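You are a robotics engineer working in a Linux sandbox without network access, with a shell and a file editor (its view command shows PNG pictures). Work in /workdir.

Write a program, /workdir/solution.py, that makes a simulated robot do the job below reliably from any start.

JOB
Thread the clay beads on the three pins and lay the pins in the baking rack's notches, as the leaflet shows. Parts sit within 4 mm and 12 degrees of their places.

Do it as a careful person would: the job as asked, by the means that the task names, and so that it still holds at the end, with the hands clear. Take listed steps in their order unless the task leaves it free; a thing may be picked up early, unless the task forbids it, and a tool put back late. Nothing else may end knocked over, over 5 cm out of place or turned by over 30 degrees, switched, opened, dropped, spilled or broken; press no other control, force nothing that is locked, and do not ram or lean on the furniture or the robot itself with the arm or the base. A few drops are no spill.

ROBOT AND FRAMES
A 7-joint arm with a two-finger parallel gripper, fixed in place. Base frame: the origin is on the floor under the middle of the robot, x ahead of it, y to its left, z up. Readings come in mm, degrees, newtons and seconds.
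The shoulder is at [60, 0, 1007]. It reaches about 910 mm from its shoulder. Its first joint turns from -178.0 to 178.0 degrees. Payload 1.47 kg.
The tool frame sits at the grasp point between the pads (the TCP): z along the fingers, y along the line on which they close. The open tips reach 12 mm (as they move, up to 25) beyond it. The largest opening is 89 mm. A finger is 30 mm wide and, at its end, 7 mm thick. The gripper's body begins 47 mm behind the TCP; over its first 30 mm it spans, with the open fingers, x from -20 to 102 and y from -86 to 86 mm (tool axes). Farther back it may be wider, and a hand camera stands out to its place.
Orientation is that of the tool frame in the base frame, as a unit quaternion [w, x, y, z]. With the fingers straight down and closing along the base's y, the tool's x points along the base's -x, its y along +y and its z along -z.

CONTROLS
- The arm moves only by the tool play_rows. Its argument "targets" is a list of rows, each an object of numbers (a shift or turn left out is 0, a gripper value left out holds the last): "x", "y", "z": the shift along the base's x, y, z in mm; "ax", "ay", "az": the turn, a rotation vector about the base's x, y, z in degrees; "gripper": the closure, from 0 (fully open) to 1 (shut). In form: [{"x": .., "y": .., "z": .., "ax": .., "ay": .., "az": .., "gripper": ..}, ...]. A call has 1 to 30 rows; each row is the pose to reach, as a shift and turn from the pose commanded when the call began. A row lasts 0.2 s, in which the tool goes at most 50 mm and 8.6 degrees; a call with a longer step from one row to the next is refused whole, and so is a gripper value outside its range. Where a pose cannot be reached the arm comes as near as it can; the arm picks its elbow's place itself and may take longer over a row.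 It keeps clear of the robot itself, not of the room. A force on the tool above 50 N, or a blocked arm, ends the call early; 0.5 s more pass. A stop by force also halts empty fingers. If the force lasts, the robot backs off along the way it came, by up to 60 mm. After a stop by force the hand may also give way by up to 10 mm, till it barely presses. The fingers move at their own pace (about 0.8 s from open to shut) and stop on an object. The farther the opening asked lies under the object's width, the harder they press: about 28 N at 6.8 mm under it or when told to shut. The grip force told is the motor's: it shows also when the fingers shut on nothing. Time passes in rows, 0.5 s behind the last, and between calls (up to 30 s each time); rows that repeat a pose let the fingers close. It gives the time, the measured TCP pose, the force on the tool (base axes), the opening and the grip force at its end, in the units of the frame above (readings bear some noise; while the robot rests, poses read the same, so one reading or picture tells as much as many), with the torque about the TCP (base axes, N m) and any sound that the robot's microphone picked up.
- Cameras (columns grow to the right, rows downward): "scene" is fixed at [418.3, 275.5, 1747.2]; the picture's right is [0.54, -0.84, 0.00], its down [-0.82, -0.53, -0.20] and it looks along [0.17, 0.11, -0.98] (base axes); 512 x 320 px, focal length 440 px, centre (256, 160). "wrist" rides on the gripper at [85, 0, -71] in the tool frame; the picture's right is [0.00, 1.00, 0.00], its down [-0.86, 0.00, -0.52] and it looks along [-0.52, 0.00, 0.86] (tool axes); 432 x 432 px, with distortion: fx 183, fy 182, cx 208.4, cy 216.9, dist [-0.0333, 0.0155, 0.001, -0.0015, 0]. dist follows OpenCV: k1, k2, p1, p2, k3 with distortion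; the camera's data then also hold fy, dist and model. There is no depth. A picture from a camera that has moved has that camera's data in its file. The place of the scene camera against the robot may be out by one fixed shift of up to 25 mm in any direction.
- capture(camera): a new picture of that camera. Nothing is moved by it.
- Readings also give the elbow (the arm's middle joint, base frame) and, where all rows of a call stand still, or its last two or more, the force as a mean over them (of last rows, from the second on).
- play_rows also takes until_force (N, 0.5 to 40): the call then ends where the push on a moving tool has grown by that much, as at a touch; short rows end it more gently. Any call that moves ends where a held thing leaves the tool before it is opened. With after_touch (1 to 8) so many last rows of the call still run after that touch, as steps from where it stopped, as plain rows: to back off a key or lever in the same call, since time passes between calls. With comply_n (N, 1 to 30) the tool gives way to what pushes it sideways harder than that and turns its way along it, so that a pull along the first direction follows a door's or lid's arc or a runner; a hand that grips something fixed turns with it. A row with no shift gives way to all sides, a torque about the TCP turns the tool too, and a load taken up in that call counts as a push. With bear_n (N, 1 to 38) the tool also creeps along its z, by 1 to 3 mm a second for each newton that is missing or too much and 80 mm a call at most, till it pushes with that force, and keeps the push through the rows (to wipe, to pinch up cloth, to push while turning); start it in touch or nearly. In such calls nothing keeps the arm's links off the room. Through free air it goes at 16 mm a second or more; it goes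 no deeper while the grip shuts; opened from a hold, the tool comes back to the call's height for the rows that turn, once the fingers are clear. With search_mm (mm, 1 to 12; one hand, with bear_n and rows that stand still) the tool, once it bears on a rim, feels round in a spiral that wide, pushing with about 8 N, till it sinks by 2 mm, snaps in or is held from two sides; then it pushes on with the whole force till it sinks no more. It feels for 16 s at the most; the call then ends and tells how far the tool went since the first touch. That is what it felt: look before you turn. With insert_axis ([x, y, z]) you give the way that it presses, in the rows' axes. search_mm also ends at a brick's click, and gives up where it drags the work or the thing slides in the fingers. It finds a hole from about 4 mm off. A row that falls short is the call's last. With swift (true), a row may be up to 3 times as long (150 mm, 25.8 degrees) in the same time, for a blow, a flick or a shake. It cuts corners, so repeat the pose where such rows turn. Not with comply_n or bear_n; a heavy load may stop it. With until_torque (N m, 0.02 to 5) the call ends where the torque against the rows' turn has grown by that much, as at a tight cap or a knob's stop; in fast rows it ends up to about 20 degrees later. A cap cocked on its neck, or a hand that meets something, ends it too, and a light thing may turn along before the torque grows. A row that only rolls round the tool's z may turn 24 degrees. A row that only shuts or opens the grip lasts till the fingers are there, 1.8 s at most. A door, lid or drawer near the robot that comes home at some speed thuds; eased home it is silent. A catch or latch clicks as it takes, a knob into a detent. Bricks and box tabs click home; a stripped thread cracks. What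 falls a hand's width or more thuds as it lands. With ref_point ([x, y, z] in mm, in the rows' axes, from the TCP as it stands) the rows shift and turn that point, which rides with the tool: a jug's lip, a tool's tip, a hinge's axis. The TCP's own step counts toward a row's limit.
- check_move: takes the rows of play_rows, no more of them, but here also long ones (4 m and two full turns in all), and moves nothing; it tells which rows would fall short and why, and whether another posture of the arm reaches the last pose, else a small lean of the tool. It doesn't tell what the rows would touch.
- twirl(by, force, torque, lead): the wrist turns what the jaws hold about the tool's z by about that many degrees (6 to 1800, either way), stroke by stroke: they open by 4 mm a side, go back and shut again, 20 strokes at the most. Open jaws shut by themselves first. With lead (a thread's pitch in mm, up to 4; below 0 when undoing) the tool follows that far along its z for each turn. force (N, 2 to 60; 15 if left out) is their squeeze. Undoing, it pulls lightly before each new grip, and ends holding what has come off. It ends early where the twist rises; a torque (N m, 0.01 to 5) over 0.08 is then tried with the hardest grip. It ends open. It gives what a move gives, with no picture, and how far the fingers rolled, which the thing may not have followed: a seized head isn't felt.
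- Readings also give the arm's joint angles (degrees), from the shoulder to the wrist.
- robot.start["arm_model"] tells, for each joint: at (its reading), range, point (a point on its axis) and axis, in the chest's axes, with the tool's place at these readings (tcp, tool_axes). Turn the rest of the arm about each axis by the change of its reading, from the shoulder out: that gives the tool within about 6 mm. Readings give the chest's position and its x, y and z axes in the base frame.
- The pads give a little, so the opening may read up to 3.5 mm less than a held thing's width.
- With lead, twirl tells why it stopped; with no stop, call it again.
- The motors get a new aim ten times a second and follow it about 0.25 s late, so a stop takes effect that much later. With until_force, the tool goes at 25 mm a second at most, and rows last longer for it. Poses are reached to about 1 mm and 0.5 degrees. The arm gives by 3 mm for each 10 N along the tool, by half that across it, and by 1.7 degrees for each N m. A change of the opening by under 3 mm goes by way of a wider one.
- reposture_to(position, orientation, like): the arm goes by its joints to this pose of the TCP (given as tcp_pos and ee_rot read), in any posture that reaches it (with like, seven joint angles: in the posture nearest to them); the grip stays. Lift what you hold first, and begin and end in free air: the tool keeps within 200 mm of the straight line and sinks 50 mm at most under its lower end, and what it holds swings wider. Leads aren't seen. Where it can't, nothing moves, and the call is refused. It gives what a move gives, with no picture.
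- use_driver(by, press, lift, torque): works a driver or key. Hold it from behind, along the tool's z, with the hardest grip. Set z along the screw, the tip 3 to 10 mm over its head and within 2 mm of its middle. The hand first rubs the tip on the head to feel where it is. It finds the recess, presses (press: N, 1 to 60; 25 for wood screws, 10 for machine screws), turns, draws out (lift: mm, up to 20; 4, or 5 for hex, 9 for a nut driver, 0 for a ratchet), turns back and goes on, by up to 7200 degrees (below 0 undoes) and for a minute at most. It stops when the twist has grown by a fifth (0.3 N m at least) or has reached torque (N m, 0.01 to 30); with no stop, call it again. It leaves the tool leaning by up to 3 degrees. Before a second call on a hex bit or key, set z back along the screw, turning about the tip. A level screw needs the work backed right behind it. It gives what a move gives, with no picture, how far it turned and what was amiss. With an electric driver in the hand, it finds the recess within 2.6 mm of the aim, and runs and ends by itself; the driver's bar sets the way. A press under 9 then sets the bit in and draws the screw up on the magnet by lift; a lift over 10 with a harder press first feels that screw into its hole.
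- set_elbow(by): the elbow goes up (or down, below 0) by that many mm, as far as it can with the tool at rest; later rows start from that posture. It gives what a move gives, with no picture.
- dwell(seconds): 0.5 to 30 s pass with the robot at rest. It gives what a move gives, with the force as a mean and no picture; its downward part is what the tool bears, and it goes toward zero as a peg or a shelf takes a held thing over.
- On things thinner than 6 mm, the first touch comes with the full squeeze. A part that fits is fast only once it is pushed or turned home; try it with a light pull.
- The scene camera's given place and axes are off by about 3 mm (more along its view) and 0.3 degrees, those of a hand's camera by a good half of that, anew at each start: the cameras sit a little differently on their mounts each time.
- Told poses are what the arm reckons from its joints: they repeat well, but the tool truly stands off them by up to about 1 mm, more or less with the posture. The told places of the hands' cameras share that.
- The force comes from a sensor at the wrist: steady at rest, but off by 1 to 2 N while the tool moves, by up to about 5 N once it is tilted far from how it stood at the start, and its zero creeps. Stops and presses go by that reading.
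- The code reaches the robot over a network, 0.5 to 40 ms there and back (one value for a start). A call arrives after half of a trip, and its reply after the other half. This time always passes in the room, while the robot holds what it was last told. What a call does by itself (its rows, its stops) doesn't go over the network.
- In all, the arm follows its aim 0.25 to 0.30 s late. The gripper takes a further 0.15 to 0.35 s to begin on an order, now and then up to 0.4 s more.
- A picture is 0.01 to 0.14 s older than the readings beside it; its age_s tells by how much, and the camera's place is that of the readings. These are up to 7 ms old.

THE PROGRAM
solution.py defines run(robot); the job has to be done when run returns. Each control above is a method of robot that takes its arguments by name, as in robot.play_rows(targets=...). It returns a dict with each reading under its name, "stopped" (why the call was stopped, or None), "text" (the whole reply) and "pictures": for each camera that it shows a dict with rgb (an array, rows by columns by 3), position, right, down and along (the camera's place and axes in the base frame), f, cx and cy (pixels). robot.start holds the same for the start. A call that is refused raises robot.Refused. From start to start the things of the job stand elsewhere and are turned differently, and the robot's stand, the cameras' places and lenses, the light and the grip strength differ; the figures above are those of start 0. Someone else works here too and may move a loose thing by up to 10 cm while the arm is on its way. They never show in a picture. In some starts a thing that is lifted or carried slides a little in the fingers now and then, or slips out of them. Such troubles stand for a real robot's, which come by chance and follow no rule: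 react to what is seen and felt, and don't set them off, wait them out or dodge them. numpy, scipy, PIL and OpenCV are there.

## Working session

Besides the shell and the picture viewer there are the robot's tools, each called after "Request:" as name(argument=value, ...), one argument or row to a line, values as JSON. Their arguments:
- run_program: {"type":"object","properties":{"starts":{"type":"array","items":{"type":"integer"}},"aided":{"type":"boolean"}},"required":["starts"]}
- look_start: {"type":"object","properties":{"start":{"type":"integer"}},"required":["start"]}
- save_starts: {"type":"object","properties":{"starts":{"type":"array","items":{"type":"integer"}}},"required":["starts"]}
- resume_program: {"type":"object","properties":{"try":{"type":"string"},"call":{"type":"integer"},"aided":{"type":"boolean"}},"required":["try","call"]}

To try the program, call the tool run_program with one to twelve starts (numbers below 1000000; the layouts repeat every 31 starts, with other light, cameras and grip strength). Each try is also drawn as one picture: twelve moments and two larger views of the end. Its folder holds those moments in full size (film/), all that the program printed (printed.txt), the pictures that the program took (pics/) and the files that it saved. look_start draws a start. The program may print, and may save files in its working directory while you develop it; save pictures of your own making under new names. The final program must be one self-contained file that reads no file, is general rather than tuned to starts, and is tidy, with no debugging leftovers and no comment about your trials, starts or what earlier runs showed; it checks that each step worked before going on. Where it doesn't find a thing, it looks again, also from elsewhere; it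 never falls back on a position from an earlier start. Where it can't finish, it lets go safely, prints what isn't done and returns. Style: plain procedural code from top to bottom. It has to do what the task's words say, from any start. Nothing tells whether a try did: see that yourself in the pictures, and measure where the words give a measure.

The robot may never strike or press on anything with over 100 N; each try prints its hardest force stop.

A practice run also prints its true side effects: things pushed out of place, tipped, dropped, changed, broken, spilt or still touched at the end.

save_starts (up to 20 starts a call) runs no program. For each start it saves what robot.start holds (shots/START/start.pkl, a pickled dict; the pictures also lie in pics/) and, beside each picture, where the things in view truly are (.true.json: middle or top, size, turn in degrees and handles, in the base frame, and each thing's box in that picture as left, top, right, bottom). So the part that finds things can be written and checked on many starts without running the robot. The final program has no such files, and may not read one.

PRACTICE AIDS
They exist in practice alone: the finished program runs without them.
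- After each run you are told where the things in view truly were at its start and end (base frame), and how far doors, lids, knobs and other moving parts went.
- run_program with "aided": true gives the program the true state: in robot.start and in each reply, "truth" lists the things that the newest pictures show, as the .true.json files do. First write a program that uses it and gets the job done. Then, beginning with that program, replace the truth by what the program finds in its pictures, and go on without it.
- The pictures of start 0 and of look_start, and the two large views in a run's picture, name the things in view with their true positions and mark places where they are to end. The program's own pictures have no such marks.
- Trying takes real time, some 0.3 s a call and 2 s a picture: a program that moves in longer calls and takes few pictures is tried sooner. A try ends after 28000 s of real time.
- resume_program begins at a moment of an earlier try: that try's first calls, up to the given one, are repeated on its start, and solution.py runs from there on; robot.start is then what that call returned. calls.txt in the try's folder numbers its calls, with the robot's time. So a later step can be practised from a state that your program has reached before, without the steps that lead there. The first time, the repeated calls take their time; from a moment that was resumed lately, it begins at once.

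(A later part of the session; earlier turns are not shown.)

View /workdir/view/a.png

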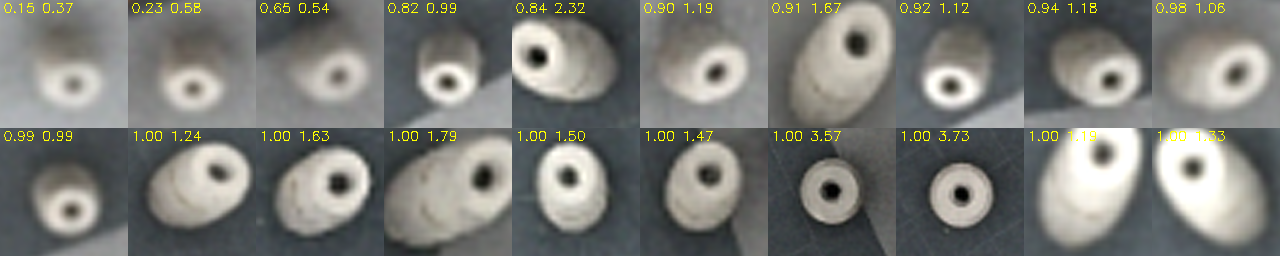

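```bash
cd /workdir && ls -la . src dev && cat src/a_head.py src/b_clear.py
```

```text
.:
total 84
drwxr-xr-x  9 agent agent  4096 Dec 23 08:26 .
drwxr-xr-x 22 root  root   4096 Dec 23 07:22 ..
drwxr-xr-x  2 agent agent  4096 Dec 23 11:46 dev
drwxr-xr-x  2 agent agent  4096 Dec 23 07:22 pics
drwxr-xr-x 30 agent agent  4096 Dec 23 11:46 runs
drwxr-xr-x 42 agent agent  4096 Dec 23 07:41 shots
-rw-r--r--  1 agent agent 44079 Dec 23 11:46 solution.py
drwxr-xr-x  2 agent agent  4096 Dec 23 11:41 src
drwxr-xr-x  3 agent agent  4096 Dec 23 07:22 start0
drwxr-xr-x  2 agent agent  4096 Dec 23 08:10 view

dev:
total 136
drwxr-xr-x 2 agent agent  4096 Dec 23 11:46 .
drwxr-xr-x 9 agent agent  4096 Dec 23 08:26 ..
-rw-r--r-- 1 agent agent 10865 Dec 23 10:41 aided.py
-rw-r--r-- 1 agent agent  2588 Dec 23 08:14 base.py
-rw-r--r-- 1 agent agent  1678 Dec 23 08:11 cam.py
-rw-r--r-- 1 agent agent  2863 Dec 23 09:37 common.py
-rw-r--r-- 1 agent agent  1073 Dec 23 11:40 e1.py
-rw-r--r-- 1 agent agent  1929 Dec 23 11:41 e2.py
-rw-r--r-- 1 agent agent  1880 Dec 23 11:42 e3.py
-rw-r--r-- 1 agent agent  1364 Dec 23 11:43 e4.py
-rw-r--r-- 1 agent agent  1588 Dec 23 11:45 e5.py
-rwxr-xr-x 1 agent agent   315 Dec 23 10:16 ev.sh
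-rw-r--r-- 1 agent agent   837 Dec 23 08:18 kin.py
-rw-r--r-- 1 agent agent  1845 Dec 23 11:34 legs.py
-rw-r--r-- 1 agent agent  2119 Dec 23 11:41 lib.py
-rwxr-xr-x 1 agent agent   127 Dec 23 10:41 mk.sh
-rw-r--r-- 1 agent agent   642 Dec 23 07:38 montage.py
-rw-r--r-- 1 agent agent  1010 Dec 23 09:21 shots.py
-rw-r--r-- 1 agent agent   961 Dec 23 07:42 stats.py
-rw-r--r-- 1 agent agent   730 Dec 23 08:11 t1.py
-rw-r--r-- 1 agent agent   858 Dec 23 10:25 t10.py
-rw-r--r-- 1 agent agent   994 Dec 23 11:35 t11.py
-rw-r--r-- 1 agent agent  1005 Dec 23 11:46 t12.py
-rw-r--r-- 1 agent agent  1309 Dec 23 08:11 t2.py
-rw-r--r-- 1 agent agent   576 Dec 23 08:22 t3.py
-rw-r--r-- 1 agent agent   321 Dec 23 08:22 t4.py
-rw-r--r-- 1 agent agent   458 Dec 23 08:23 t5.py
-rw-r--r-- 1 agent agent   318 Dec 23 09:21 t6.py
-rw-r--r-- 1 agent agent  6963 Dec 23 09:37 t7.py
-rw-r--r-- 1 agent agent   736 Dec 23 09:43 t8.py
-rw-r--r-- 1 agent agent  1014 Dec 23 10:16 t9.py

src:
total 68
drwxr-xr-x 2 agent agent  4096 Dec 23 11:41 .
drwxr-xr-x 9 agent agent  4096 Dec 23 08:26 ..
-rw-r--r-- 1 agent agent  4295 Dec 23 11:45 a_head.py
-rw-r--r-- 1 agent agent  4656 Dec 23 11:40 b_clear.py
-rw-r--r-- 1 agent agent 11758 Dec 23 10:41 c_move.py
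-rw-r--r-- 1 agent agent 10396 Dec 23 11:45 d_see.py
-rw-r--r-- 1 agent agent  5377 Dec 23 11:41 e_mat.py
-rw-r--r-- 1 agent agent  5875 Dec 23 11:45 f_beads.py
-rw-r--r-- 1 agent agent   717 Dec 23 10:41 z_dev.py
"""Thread nine clay beads on three pins and lay the pins in the baking rack, as the leaflet shows.

Lengths are in mm, angles in degrees. A tool pose is [x, y, z, azimuth, lean, roll]: the fingers
lean from straight down toward the azimuth, the hand camera rides on the side that the azimuth
points to, and the roll turns all that about the azimuth's line. A thing on the table has a
place [x, y, yaw].
"""
import itertools

import cv2
import numpy as np
from scipy.spatial.transform import Rotation

UP = np.array([0.0, 0.0, 1.0])
TABLE = 740.0
SHOULDER = np.array([60.0, 0.0, 1007.0])
FULL_OPENING = 88.7
FINGER_TIP = 25.0
FINGER_HALF_WIDTH = 15.0
CAMERA_ON_TOOL = np.array([85.0, 0.0, -71.4])
CAMERA_AXES = np.array([[0.0, 1.0, 0.0], [-0.856, 0.0, -0.517], [-0.517, 0.0, 0.856]])
WIDE_BERTH = 22.0

# A finger as the hand camera sees it: its outline, and clean edges as (start, end, samples, way out).
FINGER_OUTLINE = [(15, 0, 0), (15, 6.5, 0), (13, 11, -15), (13, 11, -37), (17, 14, -43), (17, 14, -49),
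                  (13, 27, -57), (13, 70, -68), (-15, 0, -70), (-15, 0, 0)]
FINGER_EDGES = [((15, 2, -2), (15, 5, -2), 10, (0, 0, 1.0)), ((10, 0.85, -2), (-12, 0.85, -2), 10, (0, -0.8, 0)),
                ((-15, 0.85, -4), (-15, 0.85, -30), 10, (0, -0.8, 0)), ((13, 9.5, -18), (13, 9.5, -35), 10, (0, 0.6, 0))]

# The leaflet. The rack's x runs from the handles to the tips, its y from the FRONT label back.
LEAFLET = [(50.0, ("orange", "purple", "white")),
           (0.0, ("blue", "yellow", "green")),
           (-50.0, ("red", "white", "red"))]
PIN_TIP_X = 55.0
BEAD_XS = np.array([-19.5, 2.5, 24.5])

# The parts. Heights are over the table.
PIN_LENGTH = 136.0
WIRE_RADIUS = 1.75
STANDING_TIP = 146.0
STANDING_COLLAR = 59.0
LYING_AXIS = 34.0
HOLE_YS = (-50.0, 0.0, 50.0)
BEAD_LENGTH = 20.0
MAT_HALF = np.array([155.0, 250.0])
BLOCK_HALF = np.array([30.0, 75.0])
BLOCK_TOP = 28.0
LABEL_HALF = np.array([30.0, 5.5])
LABEL_Y = -75.0
RACK_FLOOR = 6.0
LEAFLET_HALF_WIDTH = 210.0
LEAFLET_LEAN = 30.0

# Colours as (hue, spread of the hue, saturation). White goes by its brightness.
TINTS = {"red": (3, 13, 0.5), "orange": (25, 10, 0.6), "yellow": (45, 11, 0.55), "green": (118, 30, 0.33),
         "blue": (219, 20, 0.5), "purple": (266, 22, 0.38), "wood": (31, 14, 0.4)}

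# What the program knows: the arm's state and the things on the table.
arm = {}
world = {}


class GiveUp(Exception):
    """The job cannot be finished."""


# ---------------------------------------------------------------- geometry

def wrap(angle):
    return (angle + 180.0) % 360.0 - 180.0


def heading(azimuth):
    return np.array([np.cos(np.radians(azimuth)), np.sin(np.radians(azimuth)), 0.0])


def azimuth_of(vector):
    return float(np.degrees(np.arctan2(vector[1], vector[0])))


def outward(point):
    """The azimuth from the shoulder to a point."""
    return azimuth_of(np.asarray(point)[:2] - SHOULDER[:2])


def axes_of(place):
    return np.column_stack([heading(place[2]), heading(place[2] + 90.0), UP])


def from_place(place, points):
    return np.asarray(points, float) @ axes_of(place).T + [place[0], place[1], TABLE]


def to_place(place, points):
    return (np.asarray(points, float) - [place[0], place[1], TABLE]) @ axes_of(place)


def tool_axes(pose):
    turn = Rotation.from_euler("ZXY", [pose[3], pose[5], -pose[4]], degrees=True)
    return turn.as_matrix() * [1.0, -1.0, -1.0]


def tool_pose(point, on_tool, azimuth, lean, roll=0.0):
    """The pose that brings a point of the tool to a point of the room."""
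    pose = np.array([0.0, 0.0, 0.0, azimuth, lean, roll])
    pose[:3] = point - tool_axes(pose) @ on_tool
    return pose


def shifted(pose, shift):
    return pose + np.r_[shift, 0.0, 0.0, 0.0]


def raised(pose, height):
    return shifted(pose, UP * height)


def steps_between(start, goal, step, turn):
    """Poses from start (left out) to goal, at most step and turn apart."""
    change = goal - start
    count = int(max(1, np.ceil(np.linalg.norm(change[:3]) / step),
                    np.ceil((np.linalg.norm(change[3:5]) + abs(change[5])) / turn)))
    return [start + change * (k + 1) / count for k in range(count)]


def steps_along(path, step, turn):
    return [pose for a, b in zip(path, path[1:]) for pose in steps_between(a, b, step, turn)]


# ---------------------------------------------------------------- room to move

def balls(start, end, radius, count):
    return [(*point, radius) for point in np.linspace(start, end, count)]


def hand_balls(opening):
    """The fingers, the hand, its camera and the wrist as balls in the tool frame."""
    half = opening / 2.0
    hand = []
    for side, x in itertools.product((-1, 1), (-11.5, -4.0, 4.0, 11.5)):
        hand += balls((x, side * (half + 3.5), 21.5), (x, side * (half + 5.0), 0.0), 4.0, 4)
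    for side, x in itertools.product((-1, 1), (-8.0, 8.0)):
        hand += balls((x, side * (half + 8), -8), (x, side * (half + 12), -35), 10.0, 3)
        hand += balls((x, side * (half + 22), -45), (x, side * (52 + half / 2), -75), 11.0, 3)
    hand += balls((0, -38, -66), (0, 38, -66), 22.0, 5)
    hand += balls((0, -28, -95), (0, 28, -95), 30.0, 3)
    hand += balls((0, -18, -130), (0, 18, -130), 38.0, 2)
    hand += balls((-38, 0, -108), (-38, 0, -135), 23.0, 2)
    hand += balls((45, 0, -122), (75, 0, -98), 12.0, 3) + [(93.0, 0.0, -82.0, 24.0)]
    hand += balls((0, 0, -165), (0, 0, -250), 42.0, 3)
    hand += [(*(76.0 * heading(a) - 247.0 * UP), 46.0) for a in range(0, 360, 45)]
    return np.array(hand)


def box(place, low, high, tilt=0.0):
    """A box, given by two corners in a place's frame, tilted about that frame's y."""
    axes = axes_of(place) @ Rotation.from_euler("y", tilt, degrees=True).as_matrix()
    low, high = np.array(low, float), np.array(high, float)
    return from_place(place, [0, 0, 0]) + axes @ (low + high) / 2.0, axes, (high - low) / 2.0


def room_boxes():
    """Boxes for the walls, the leaflet and the other kit on the table."""
    mat = world["mat"]
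    leaflet = world.get("leaflet", [*from_place(mat, [70, 0, 0])[:2], mat[2]])
    return [box(mat, (-2000, -900, -800), (2000, -348, 2000)),
            box(mat, (370, -900, -800), (900, 2000, 2000)),
            box(leaflet, (-3, -LEAFLET_HALF_WIDTH - 4, -20), (200, 900, 315), tilt=LEAFLET_LEAN),
            box(mat, (-150, 325, 0), (150, 800, 42))]


def rack_boxes(rack):
    boxes = [box(rack, (-50, -85, 0), (50, 85, RACK_FLOOR)), box(rack, (-40, -75, 0), (40, 75, 46))]
    return boxes + [box(rack, (-82, y - 6, 28), (57, y + 6, 40)) for y in world["laid"]]


def block_boxes(block, but=()):
    boxes = [box(block, (*-BLOCK_HALF, 0), (*BLOCK_HALF, BLOCK_TOP))]
    for y, beads in world["standing"].items():
        if y not in but:
            top = STANDING_COLLAR + BEAD_LENGTH * len(beads)
            boxes += [box(block, (-2, y - 2, 0), (2, y + 2, STANDING_TIP)), box(block, (-8, y - 8, 0), (8, y + 8, top))]
    return boxes


def obstacles(but=()):
    """Boxes round all that the hand must not touch, but for the things named."""
    if "block" not in world or "rack" not in world:
        return room_boxes() + [box(world["mat"], (-400, -350, 0), (200, 350, STANDING_TIP))]
    boxes = room_boxes() + block_boxes(world["block"], but) + ([] if "rack" in but else rack_boxes(world["rack"]))
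    for bead in world["beads"]:
        if not any(bead is other for other in but):
            boxes.append(box([*bead["centre"][:2], 0.0], (-9, -9, 0), (9, 9, BEAD_LENGTH)))
    return boxes


def gaps(positions, axes, shape, boxes):
    """For each place of the tool, the least gap between a shape of balls and the boxes or the table."""
    points = np.einsum("kij,bj->kbi", axes, shape[:, :3]) + positions[:, None]
    radii = shape[:, 3]
    gap = (points[..., 2] - TABLE - radii)[:, radii > 10.5].min(1)
    for middle, box_axes, half in boxes:
        outside = np.abs((points - middle) @ box_axes) - half
        distance = np.linalg.norm(np.maximum(outside, 0.0), axis=-1) + np.minimum(outside.max(-1), 0)
        gap = np.minimum(gap, (distance - radii).min(1))
    return gap


def clearance(poses, shape, boxes):
    axes = np.array([tool_axes(pose) for pose in poses])
    return gaps(np.array(poses)[:, :3], axes, shape, boxes).min()


def spare_reach(pose):
    """How much farther the arm could stretch at this pose."""
    along = tool_axes(pose)[:, 2]
    back = pose[:3] - 247.0 * along - SHOULDER
    depth = back @ along
    return 649.0 - np.hypot(depth, np.linalg.norm(back - depth * along) - 76.0)


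def roomy(options, room, wanted):
    """The options with the room wanted, in their order, then the tighter ones, the best first."""
    tight = []
    for option in options:
        gap = room(option)
        if gap >= wanted:
            yield option
        elif gap > 0.0:
            tight.append((gap, option))
    for _, option in sorted(tight, key=lambda entry: -entry[0]):
        yield option
```

```bash
cd /workdir && cat src/c_move.py src/d_see.py
```

```text
# ---------------------------------------------------------------- the arm's joints

def forward(postures):
    """The tool's positions and axes for rows of joint angles."""
    model = arm["model"]
    count = len(postures)
    positions = np.tile(model["tcp"], (count, 1))
    turns = Rotation.from_matrix(np.tile(model["tool_axes"].T, (count, 1, 1)))
    for k in reversed(range(7)):
        change = np.outer(postures[:, k] - model["at"][k], model["axis"][k])
        turn = Rotation.from_rotvec(change, degrees=True)
        positions = turn.apply(positions - model["point"][k]) + model["point"][k]
        turns = turn * turns
    return positions + arm["reading"]["chest position"], turns


def solve_posture(pose, joints):
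    """Joint angles near these that reach a pose with the elbow up, and how awkward they are."""
    low, high = arm["model"]["range"].T + [[8.0], [-8.0]]
    wanted = Rotation.from_matrix(tool_axes(pose)).inv()
    for _ in range(40):
        postures = joints + np.vstack([np.zeros(7), 0.01 * np.eye(7)])
        positions, turns = forward(postures)
        errors = np.hstack([positions - pose[:3], 5.0 * (turns * wanted).as_rotvec(degrees=True),
                            postures * [0.002, 0.0, 0.02, 0.0, 0.002, 0.0, 0.002],
                            0.3 * (postures - np.clip(postures, low, high))])
        slope = (errors[1:] - errors[0]).T / 0.01
        step = np.linalg.solve(slope.T @ slope + 1e-4 * np.eye(7), -slope.T @ errors[0])
        if np.abs(step).max() < 0.1:
            break
        joints = joints + step * min(1.0, 20.0 / np.abs(step).max())
    reached = np.linalg.norm(errors[0, :6]) < 1.0 and np.abs(errors[0, 13:]).max() < 0.9
    return joints, np.linalg.norm(errors[0, 6:]) if reached and abs(joints[2]) < 60.0 else np.inf


def posture_for(pose, near):
    """The handiest posture for a pose, for an arm that comes from the posture near, or None."""
    out = outward(pose)
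    roll = wrap(out - pose[3])
    seeds = [near] + [np.array([out, 20.0, 0.0, 110.0, twist, bend, np.clip(last, -160.0, 160.0)])
                      for twist, bend, last in ((0.0, 40.0, roll), (0.0, -30.0, roll),
                                                (-70.0 * np.sign(roll), 40.0, roll * 2.0),
                                                (0.0, 40.0, roll - 360.0 * np.sign(roll)))]
    solved = [solve_posture(pose, seed) for seed in seeds]
    costs = [awkward + 0.001 * np.abs(joints - near).max() for joints, awkward in solved]
    return solved[np.argmin(costs)][0] if np.isfinite(min(costs)) else None


def swept(start, goal):
    """The tool's positions and axes while the joints go evenly from one posture to another."""
    positions, turns = forward(np.linspace(start, goal, 3 + int(np.abs(goal - start).sum() / 6.0)))
    return positions, turns.as_matrix()


# ---------------------------------------------------------------- moving

def measured():
    """The tool's position and axes as last read."""
    w, x, y, z = arm["reading"]["ee_rot"]
    return np.array(arm["reading"]["tcp_pos"]), Rotation.from_quat([x, y, z, w]).as_matrix()


def pose_of(position, axes, near_azimuth):
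    azimuth, roll, lean = Rotation.from_matrix(axes * [1.0, -1.0, -1.0]).as_euler("ZXY", degrees=True)
    return np.r_[position, near_azimuth + wrap(azimuth - near_azimuth), -lean, roll]


def measured_pose(near_azimuth):
    return pose_of(*measured(), near_azimuth)


def joint_angles():
    return np.array(arm["reading"]["joint angles"])


def arrived(robot, pose):
    """After a call that was to end at a pose: let the arm settle, and tell whether it is there."""
    stopped = arm["reading"]["stopped"]
    if not stopped and np.linalg.norm(measured()[0] - pose[:3]) > 1.5:
        log("settle", measured_pose(pose[3]) - pose)  # DEV
        arm["reading"] = robot.dwell(seconds=1.0)
    miss = measured_pose(pose[3]) - pose
    there = not stopped and np.linalg.norm(miss[:3]) < 5.0 and np.abs(miss[3:]).max() < 3.0
    arm["pose"] = pose + (0.25 if there else 1.0) * miss
    log("at" if there else "SHORT", pose, miss, np.round(arm["reading"]["joint angles"]), arm["reading"]["contact_force"], arm["reading"]["width"], str(stopped or "")[:60])  # DEV
    return there


def rows_for(poses):
    """Rows that take the tool from the commanded pose through these poses."""
    start = arm["pose"]
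    rows = []
    for pose in poses:
        turn = Rotation.from_matrix(tool_axes(pose) @ tool_axes(start).T).as_rotvec(degrees=True)
        rows.append(dict(zip(("x", "y", "z", "ax", "ay", "az"),
                             map(float, np.r_[pose[:3] - start[:3], turn]))))
    return rows


def move(robot, path, step=25.0, touch=None):
    """Go in straight lines through the poses of a path. Tells whether the tool got to the end."""
    poses = steps_along([arm["pose"], *path], step, 6.0)
    guard = {} if touch is None else {"until_force": touch}
    for first in range(0, len(poses), 30):
        part = poses[first:first + 30]
        arm["reading"] = robot.play_rows(targets=rows_for(part), **guard)
        if not arrived(robot, part[-1]):
            return False
    return True


def set_opening(robot, opening):
    """Move the fingers, and tell the opening at which they came to rest."""
    closure = float(np.clip(1.0 - opening / FULL_OPENING, 0.0, 1.0))
    arm["reading"] = robot.play_rows(targets=[{"gripper": closure}])
    log("grip", opening, arm["reading"]["width"], arm["reading"]["gripper_force"], arm["reading"]["contact_force"])  # DEV
    return arm["reading"]["width"]


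def unwound(pose):
    """The same pose, with its azimuth within half a turn of outward."""
    return np.r_[pose[:3], outward(pose) + wrap(pose[3] - outward(pose)), pose[4:]]


def over(pose, height):
    """A pose at least that high over the table, drawn in toward the shoulder if the reach asks for it."""
    via = raised(pose, max(0.0, TABLE + height - pose[2]))
    while spare_reach(via) < 30.0 and np.linalg.norm(via[:2] - SHOULDER[:2]) > 350.0:
        via = shifted(via, -10.0 * heading(outward(via)))
    return via


def plans(start, joints, goal, last):
    """Lists of stops (pose, posture) from a start to a goal: the direct way, then ever higher ones."""
    yield [(start, joints), (goal, last)]
    for height in (120.0, 180.0, 240.0, 300.0, 360.0):
        ups, downs = [], []
        for vias, pose, near in ((ups, start, joints), (downs, goal, last)):
            via = over(pose, height)
            posture, awkward = solve_posture(via, near)
            if np.isfinite(awkward) and via[2] > pose[2] + 10.0:
                vias.append((via, posture))
        for vias in (downs, ups, ups + downs):
            if vias:
                yield [(start, joints), *vias, (goal, last)]


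def leg_room(posture, next_posture, shape, boxes):
    """The room to spare between two postures. Close to either, the room that the hand has there is enough."""
    positions, axes = swept(posture, next_posture)
    line = np.linspace(positions[0], positions[-1], 30)
    if (np.linalg.norm(positions[:, None] - line, axis=-1).min(1).max() > 190.0
            or positions[:, 2].min() < line[:, 2].min() - 45.0):
        return -np.inf
    gap = np.minimum(gaps(positions, axes, shape, boxes), positions[:, 2] - FINGER_TIP - TABLE)
    needed = np.full(len(gap), WIDE_BERTH)
    for end in (0, -1):
        away = np.linalg.norm(positions - positions[end], axis=1)
        needed = np.minimum(needed, gap[end] - 3.0 + 0.1 * away)
    return (gap - needed).min()


def routes(start, joints, goal, shape, boxes):
    """The clear ways from a start to a goal, each as a list of stops."""
    def room(stops):
        vias = [clearance([pose], shape, boxes) - WIDE_BERTH for pose, _ in stops[1:-1]]
        return 8.0 + min(vias + [leg_room(a[1], b[1], shape, boxes) for a, b in zip(stops, stops[1:])])

    last = posture_for(goal, joints)
    return roomy([] if last is None else plans(unwound(start), joints, unwound(goal), last), room, 8.0)


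def go_by_joints(robot, pose, posture, halvings=2):
    """Go evenly to a posture. A way that is refused as a whole is taken in halves."""
    x, y, z, w = Rotation.from_matrix(tool_axes(pose)).as_quat()
    log("leg", np.round(posture))  # DEV
    try:
        arm["reading"] = robot.reposture_to(position=pose[:3].tolist(), like=posture.tolist(),
                                            orientation=[float(v) for v in (w, x, y, z)])
    except robot.Refused as refusal:
        log("REFUSED", pose, str(refusal)[:160])  # DEV
        middle = (joint_angles() + posture) / 2.0
        positions, turns = forward(middle[None])
        halfway = pose_of(positions[0], turns.as_matrix()[0], pose[3])
        return (halvings > 0 and go_by_joints(robot, halfway, middle, halvings - 1)
                and go_by_joints(robot, pose, posture, halvings - 1))
    return arrived(robot, pose)


def travel(robot, goal, then=(), load=()):
    """Take the hand to a pose from which it can go on through the poses in then.

    load holds balls for what it carries. Tells whether the hand is there.
    """
    shape = np.vstack([hand_balls(arm["reading"]["width"]), *load])
    for attempt in range(3):
        ways = routes(arm["pose"], joint_angles(), goal, shape, obstacles())
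        stops = next(itertools.islice(ways, attempt, None), None)
        if stops is None or any(np.isinf(solve_posture(pose, stops[-1][1])[1]) for pose in then):
            log("no route", goal, stops is None)  # DEV
            return False
        if all(go_by_joints(robot, pose, posture) for pose, posture in stops[1:]):
            arm["pose"][3] = goal[3] + wrap(arm["pose"][3] - goal[3])
            return True
        if arm["reading"]["stopped"]:
            return False
    return False


def rest_pose():
    """A pose in free air from which the hand camera sees the whole mat."""
    azimuth = outward(world["mat"])
    return np.r_[SHOULDER[:2] + 470.0 * heading(azimuth)[:2], TABLE + 320.0, azimuth, 15.0, 0.0]


def read_start(robot):
    arm["reading"] = robot.start
    arm["pose"] = measured_pose(180.0)
    arm["camera shift"] = np.zeros(3)
    arm["model"] = {key: np.array(robot.start["arm_model"][key], float)
                    for key in ("at", "range", "point", "axis", "tcp", "tool_axes")}


def leave_start(robot):
    """Go to the rest pose: first clear of the wall, then unwinding the wrist and raising the elbow."""
    rest = rest_pose()
    move(robot, [np.r_[rest[:3], arm["pose"][3:]]], step=40.0)
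    unwinding = arm["pose"][3] + arm["reading"]["joint angles"][6]
    move(robot, [np.r_[rest[:3], unwinding + wrap(rest[3] - unwinding), 0.0, 0.0]])
    arm["reading"] = robot.set_elbow(by=300.0)
    arrived(robot, arm["pose"])
    if not travel(robot, rest):
        raise GiveUp("the arm finds no way to the mat")


def go_to_look(robot, point, distance, turn=0.0, load=()):
    """Bring the camera about that far over a point, with the point clear of the fingers in its picture."""
    sight = np.array([-0.19, 0.0, 0.98])
    options = sorted(itertools.product(range(-120, 121, 20), (0, 10, 20, 30, -10), (0, 30, 60, 100)),
                     key=lambda o: abs(o[0] - turn) / 3.0 + abs(o[1]) * 1.5 + o[2] * 0.7)
    poses = (tool_pose(point, CAMERA_ON_TOOL + sight * (distance + more), outward(point) + aside, 11.0 + slant)
             for aside, slant, more in options)
    shape, boxes = np.vstack([hand_balls(arm["reading"]["width"]), *load]), obstacles()

    def room(pose):
        return min(clearance([pose], shape, boxes), spare_reach(pose))

    if not any(travel(robot, pose, load=load) for pose in itertools.islice(roomy(poses, room, 20.0), 12)):
        raise GiveUp("the arm finds no place to look from")


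# ---------------------------------------------------------------- pictures

def project(view, points):
    """The columns and rows at which a view shows points."""
    offsets = np.asarray(points, float) - view["position"]
    depth = np.maximum(offsets @ view["along"], 1e-3)
    x = np.clip(offsets @ view["right"] / depth, -2.0, 2.0)
    y = np.clip(offsets @ view["down"] / depth, -2.0, 2.0)
    k1, k2, p1, p2, k3 = view["dist"]
    r2 = x * x + y * y
    radial = 1.0 + r2 * (k1 + r2 * (k2 + r2 * k3))
    columns = view["cx"] + view["f"] * (x * radial + 2.0 * p1 * x * y + p2 * (r2 + 2.0 * x * x))
    rows = view["cy"] + view["fy"] * (y * radial + 2.0 * p2 * x * y + p1 * (r2 + 2.0 * y * y))
    return np.stack([columns, rows], axis=-1)


def sample(image, pixels):
    """An image's values at columns and rows: NaN outside it and where the hand is in the way."""
    flat = pixels.reshape(-1, 2).astype(np.float32)
    padded = np.vstack([flat, np.zeros((-len(flat) % 512, 2), np.float32)]).reshape(-1, 512, 2)
    values = cv2.remap(image, padded, None, cv2.INTER_LINEAR, borderValue=(np.nan,) * 3)
    return values.reshape(-1, *image.shape[2:])[:len(flat)].reshape(pixels.shape[:-1] + image.shape[2:])


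def view_of(picture):
    """A camera's data with its picture, as floats."""
    view = {key: np.array(picture[key], float) for key in ("position", "right", "down", "along", "f", "cx", "cy")}
    view["fy"] = picture.get("fy") or picture["f"]
    view["dist"] = (0.0,) * 5 if picture.get("dist") is None else picture["dist"]
    view["rgb"] = np.asarray(picture["rgb"], np.float32) + 3.0
    return view


def grid(low, high, step):
    """Points that fill a box, given by its corners, as an array with the coordinates last."""
    lines = [np.arange(a, b + 1e-6, s) for a, b, s in zip(low, high, np.broadcast_to(step, len(low)))]
    return np.stack(np.meshgrid(*lines, indexing="ij"), axis=-1)


def climb(score, start, steps, finest):
    """Climb a score from a start, in ever finer steps. Gives the top and its score."""
    best, steps = np.array(start, float), np.array(steps, float)
    around = grid([-1] * len(best), [1] * len(best), 1).reshape(-1, len(best))
    for _ in range(60):
        trials = best + around * steps
        scores = score(trials)
        if scores.max() > scores[len(around) // 2]:
            best = trials[scores.argmax()]
        elif steps[0] > finest:
            steps = steps / 2.0
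        else:
            break
    return best, scores.max()


def placed(places, points):
    """Points of a thing in the base frame, for each of several places."""
    turn = np.radians(places[:, 2, None])
    x, y, z = np.asarray(points, float).T
    return np.stack([places[:, 0, None] + np.cos(turn) * x - np.sin(turn) * y,
                     places[:, 1, None] + np.sin(turn) * x + np.cos(turn) * y,
                     np.broadcast_to(TABLE + z, (len(places), len(z)))], axis=-1)


def tinted(view, colour):
    """How much each pixel of a view has of a colour: 0 to 1, or for white a measure of its brightness."""
    if colour == "white":
        return np.log(view["rgb"].min(-1)) / 0.35
    hue, spread, saturation = TINTS[colour]
    hsv = view["hsv"]
    share = np.minimum(hsv[..., 1] / saturation, 1.0) * np.exp(-(wrap(hsv[..., 0] - hue) / spread) ** 2)
    return np.where(np.isnan(view["rgb"][..., 0]), np.float32(np.nan), share)


def softened(rgb, blur):
    """A picture for judging contrasts: smoothed, with its dark parts lifted, and 1 at its middle brightness."""
    return cv2.GaussianBlur(np.sqrt(rgb / np.nanmedian(rgb[::8, ::8])), (0, 0), blur)


def hidden(view, points, boxes):
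    """Which points lie behind or in one of these boxes, seen from a view."""
    behind = np.zeros(points.shape[:-1], bool)
    for middle, axes, half in boxes:
        start = (view["position"] - middle) @ axes
        sight = (points - view["position"]) @ axes + 1e-9
        cuts = np.stack([(-half - start) / sight, (half - start) / sight])
        enters, leaves = cuts.min(0).max(-1), cuts.max(0).min(-1)
        behind |= (enters < leaves) & (enters < 0.995) & (leaves > 0.0)
    return behind


def best_rectangles(plan, points, half, band, count=1):
    """The places and scores of rectangles that best hold a plan's high values, with low ones round them."""
    step = points[1, 0, 0] - points[0, 0, 0]
    reach = step * np.ceil(np.hypot(*(half + band)) / step)
    offsets = grid((-reach, -reach, 0), (reach, reach, 0), step)[:, :, 0]
    yaws, scores = np.arange(-90.0, 90.0, 4.0), []
    for yaw in yaws:
        outside = (np.abs(offsets @ axes_of([0, 0, yaw]))[..., :2] - half).max(-1)
        inner, outer = outside < 0.0, (outside >= 0.0) & (outside < band)
        kernel = (inner / inner.sum() - outer / outer.sum()).astype(np.float32)
        scores.append(cv2.filter2D(plan.astype(np.float32), -1, kernel, borderType=cv2.BORDER_CONSTANT))
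    turns, scores, found = np.argmax(scores, axis=0), np.max(scores, axis=0), []
    for _ in range(count):
        top = np.unravel_index(scores.argmax(), scores.shape)
        found.append((np.r_[points[top][:2], yaws[turns[top]]], float(scores[top])))
        scores[np.linalg.norm(points - points[top], axis=-1) < half.max()] = -np.inf
    return found


def pieces(corners, longest):
    """A line through corners, cut into pieces: an array of their two ends."""
    corners = np.array(corners, float)
    cuts = [np.linspace(a, b, 1 + int(np.ceil(np.linalg.norm(b - a) / longest))) for a, b in zip(corners, corners[1:])]
    return np.vstack([np.stack([cut[:-1], cut[1:]], axis=1) for cut in cuts])


def rim(half, height, longest, middle=(0.0, 0.0)):
    """The pieces of a level rectangle."""
    signs = ((-1, -1), (1, -1), (1, 1), (-1, 1), (-1, -1))
    return pieces([(*(middle + np.multiply(half, sign)), height) for sign in signs], longest)


def edge_score(views, place, edges, width, boxes=()):
    """A score for places near this one: the mean contrast across a thing's edges, so many pixels to each side."""
    shares = np.linspace(0.12, 0.88, 5)[:, None]
    points = edges[:, None, 0] * (1.0 - shares) + edges[:, None, 1] * shares
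    probes = []
    for view in views:
        pixels = project(view, from_place(place, points))
        run = pixels[:, -1] - pixels[:, 0]
        length = np.linalg.norm(run, axis=1)
        image = softened(view["rgb"], 0.5 * width)
        clear = np.isfinite(sample(image, pixels)).all((1, 2)) & (length > 3.0)
        clear &= ~hidden(view, from_place(place, points), boxes).any(1)
        if clear.any():
            across = (run[:, ::-1] * [-1, 1])[clear] / length[clear, None]
            probes.append((view, image, points[clear], width * across[:, None]))

    def score(places):
        contrasts = [np.zeros((len(places), 0))]
        for view, image, shown, across in probes:
            pixels = project(view, placed(places, shown.reshape(-1, 3))).reshape(len(places), -1, 5, 2)
            steps = np.nan_to_num(sample(image, pixels + across) - sample(image, pixels - across)).mean(2)
            contrasts.append(np.tanh(np.linalg.norm(steps, axis=-1) / 0.4))
        contrasts = np.hstack(contrasts)
        return contrasts.sum(1) / max(contrasts.shape[1], 0.3 * len(edges))

    return score


def fit_edges(views, place, edges, boxes_at, widths):
    """Fit a thing's edges, ever finer. Gives its place and how much that stands out from places beside it."""
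    for width in widths:
        score = edge_score(views, place, edges, width, boxes_at(place))
        place, top = climb(score, place, np.array([1.0, 1.0, 0.8]) * width, 0.12 * width)
    beside = place + 5.0 * np.array([heading(place[2] + turn) for turn in (45, 135, 225, 315)])
    return place, top - score(beside).mean()


def on_finger(points, opening, side):
    """Points that are given from the middle of a finger's inner tip edge, in the tool frame."""
    tip = np.interp(opening, (20.0, 38.0, 65.0, FULL_OPENING), (24.7, 23.8, 19.5, 12.0))
    return (np.asarray(points, float) + [0.0, opening / 2.0, tip]) * [1.0, side, 1.0]


def hand_view(picture, opening):
    """A view of the hand camera: its colours balanced on the hand's grey body, and the hand blanked."""
    view = view_of(picture)
    view["tool axes"] = axes = np.column_stack([view["right"], view["down"], view["along"]]) @ CAMERA_AXES
    view["tool"] = position = view["position"] - axes @ CAMERA_ON_TOOL
    view["position"] = view["position"] + axes @ arm["camera shift"]
    body = np.median(view["rgb"][-45:-5, 130:-130], axis=(0, 1))
    view["whole"] = view["rgb"] * (body.mean() / body).astype(np.float32)
    view["hsv"] = cv2.cvtColor(cv2.GaussianBlur(view["whole"], (0, 0), 0.6), cv2.COLOR_RGB2HSV)
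    hand = np.zeros(view["rgb"].shape[:2], np.uint8)
    for side in (-1, 1):
        outline = project(view, on_finger(FINGER_OUTLINE, opening, side) @ axes.T + position)
        cv2.fillPoly(hand, [np.round(outline).astype(np.int32)], 1)
    hand[int(project(view, position + axes @ [20.0, 0.0, -39.0])[1]):] = 1
    hand = cv2.dilate(hand, np.ones((7, 7), np.uint8))
    view["rgb"] = np.where(hand[..., None] > 0, np.float32(np.nan), view["whole"])
    return view


def look(robot):
    """A new view of the hand camera."""
    reply = robot.capture(camera="wrist")
    keep_shot(reply)  # DEV
    return hand_view(reply["pictures"]["wrist"], arm["reading"]["width"])


def camera_shift(views):
    """How far the hand camera sits off its told place, from the open fingers' outline in these views."""
    view = views[-1]
    image = np.max([other["whole"].mean(-1) for other in views], axis=0)
    image = cv2.GaussianBlur(np.minimum(image, 0.8 * np.median(image)), (0, 0), 0.8)
    edges = [(np.linspace(start, end, count), out) for start, end, count, out in FINGER_EDGES]
    inside, outside = (np.vstack([on_finger(points + way * np.array(out), FULL_OPENING, side)
                                  for points, out in edges for side in (-1, 1)]) for way in (-1, 1))

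    def score(shifts):
        inner, outer = (sample(image, project(view, (points - shifts[:, None]) @ view["tool axes"].T + view["tool"]))
                        for points in (inside, outside))
        return (outer - inner).sum(1)

    trials = grid((-5, -5, -5), (5, 5, 5), 1.0).reshape(-1, 3)
    return climb(score, trials[score(trials).argmax()], (0.5, 0.5, 0.5), 0.05)[0]
```

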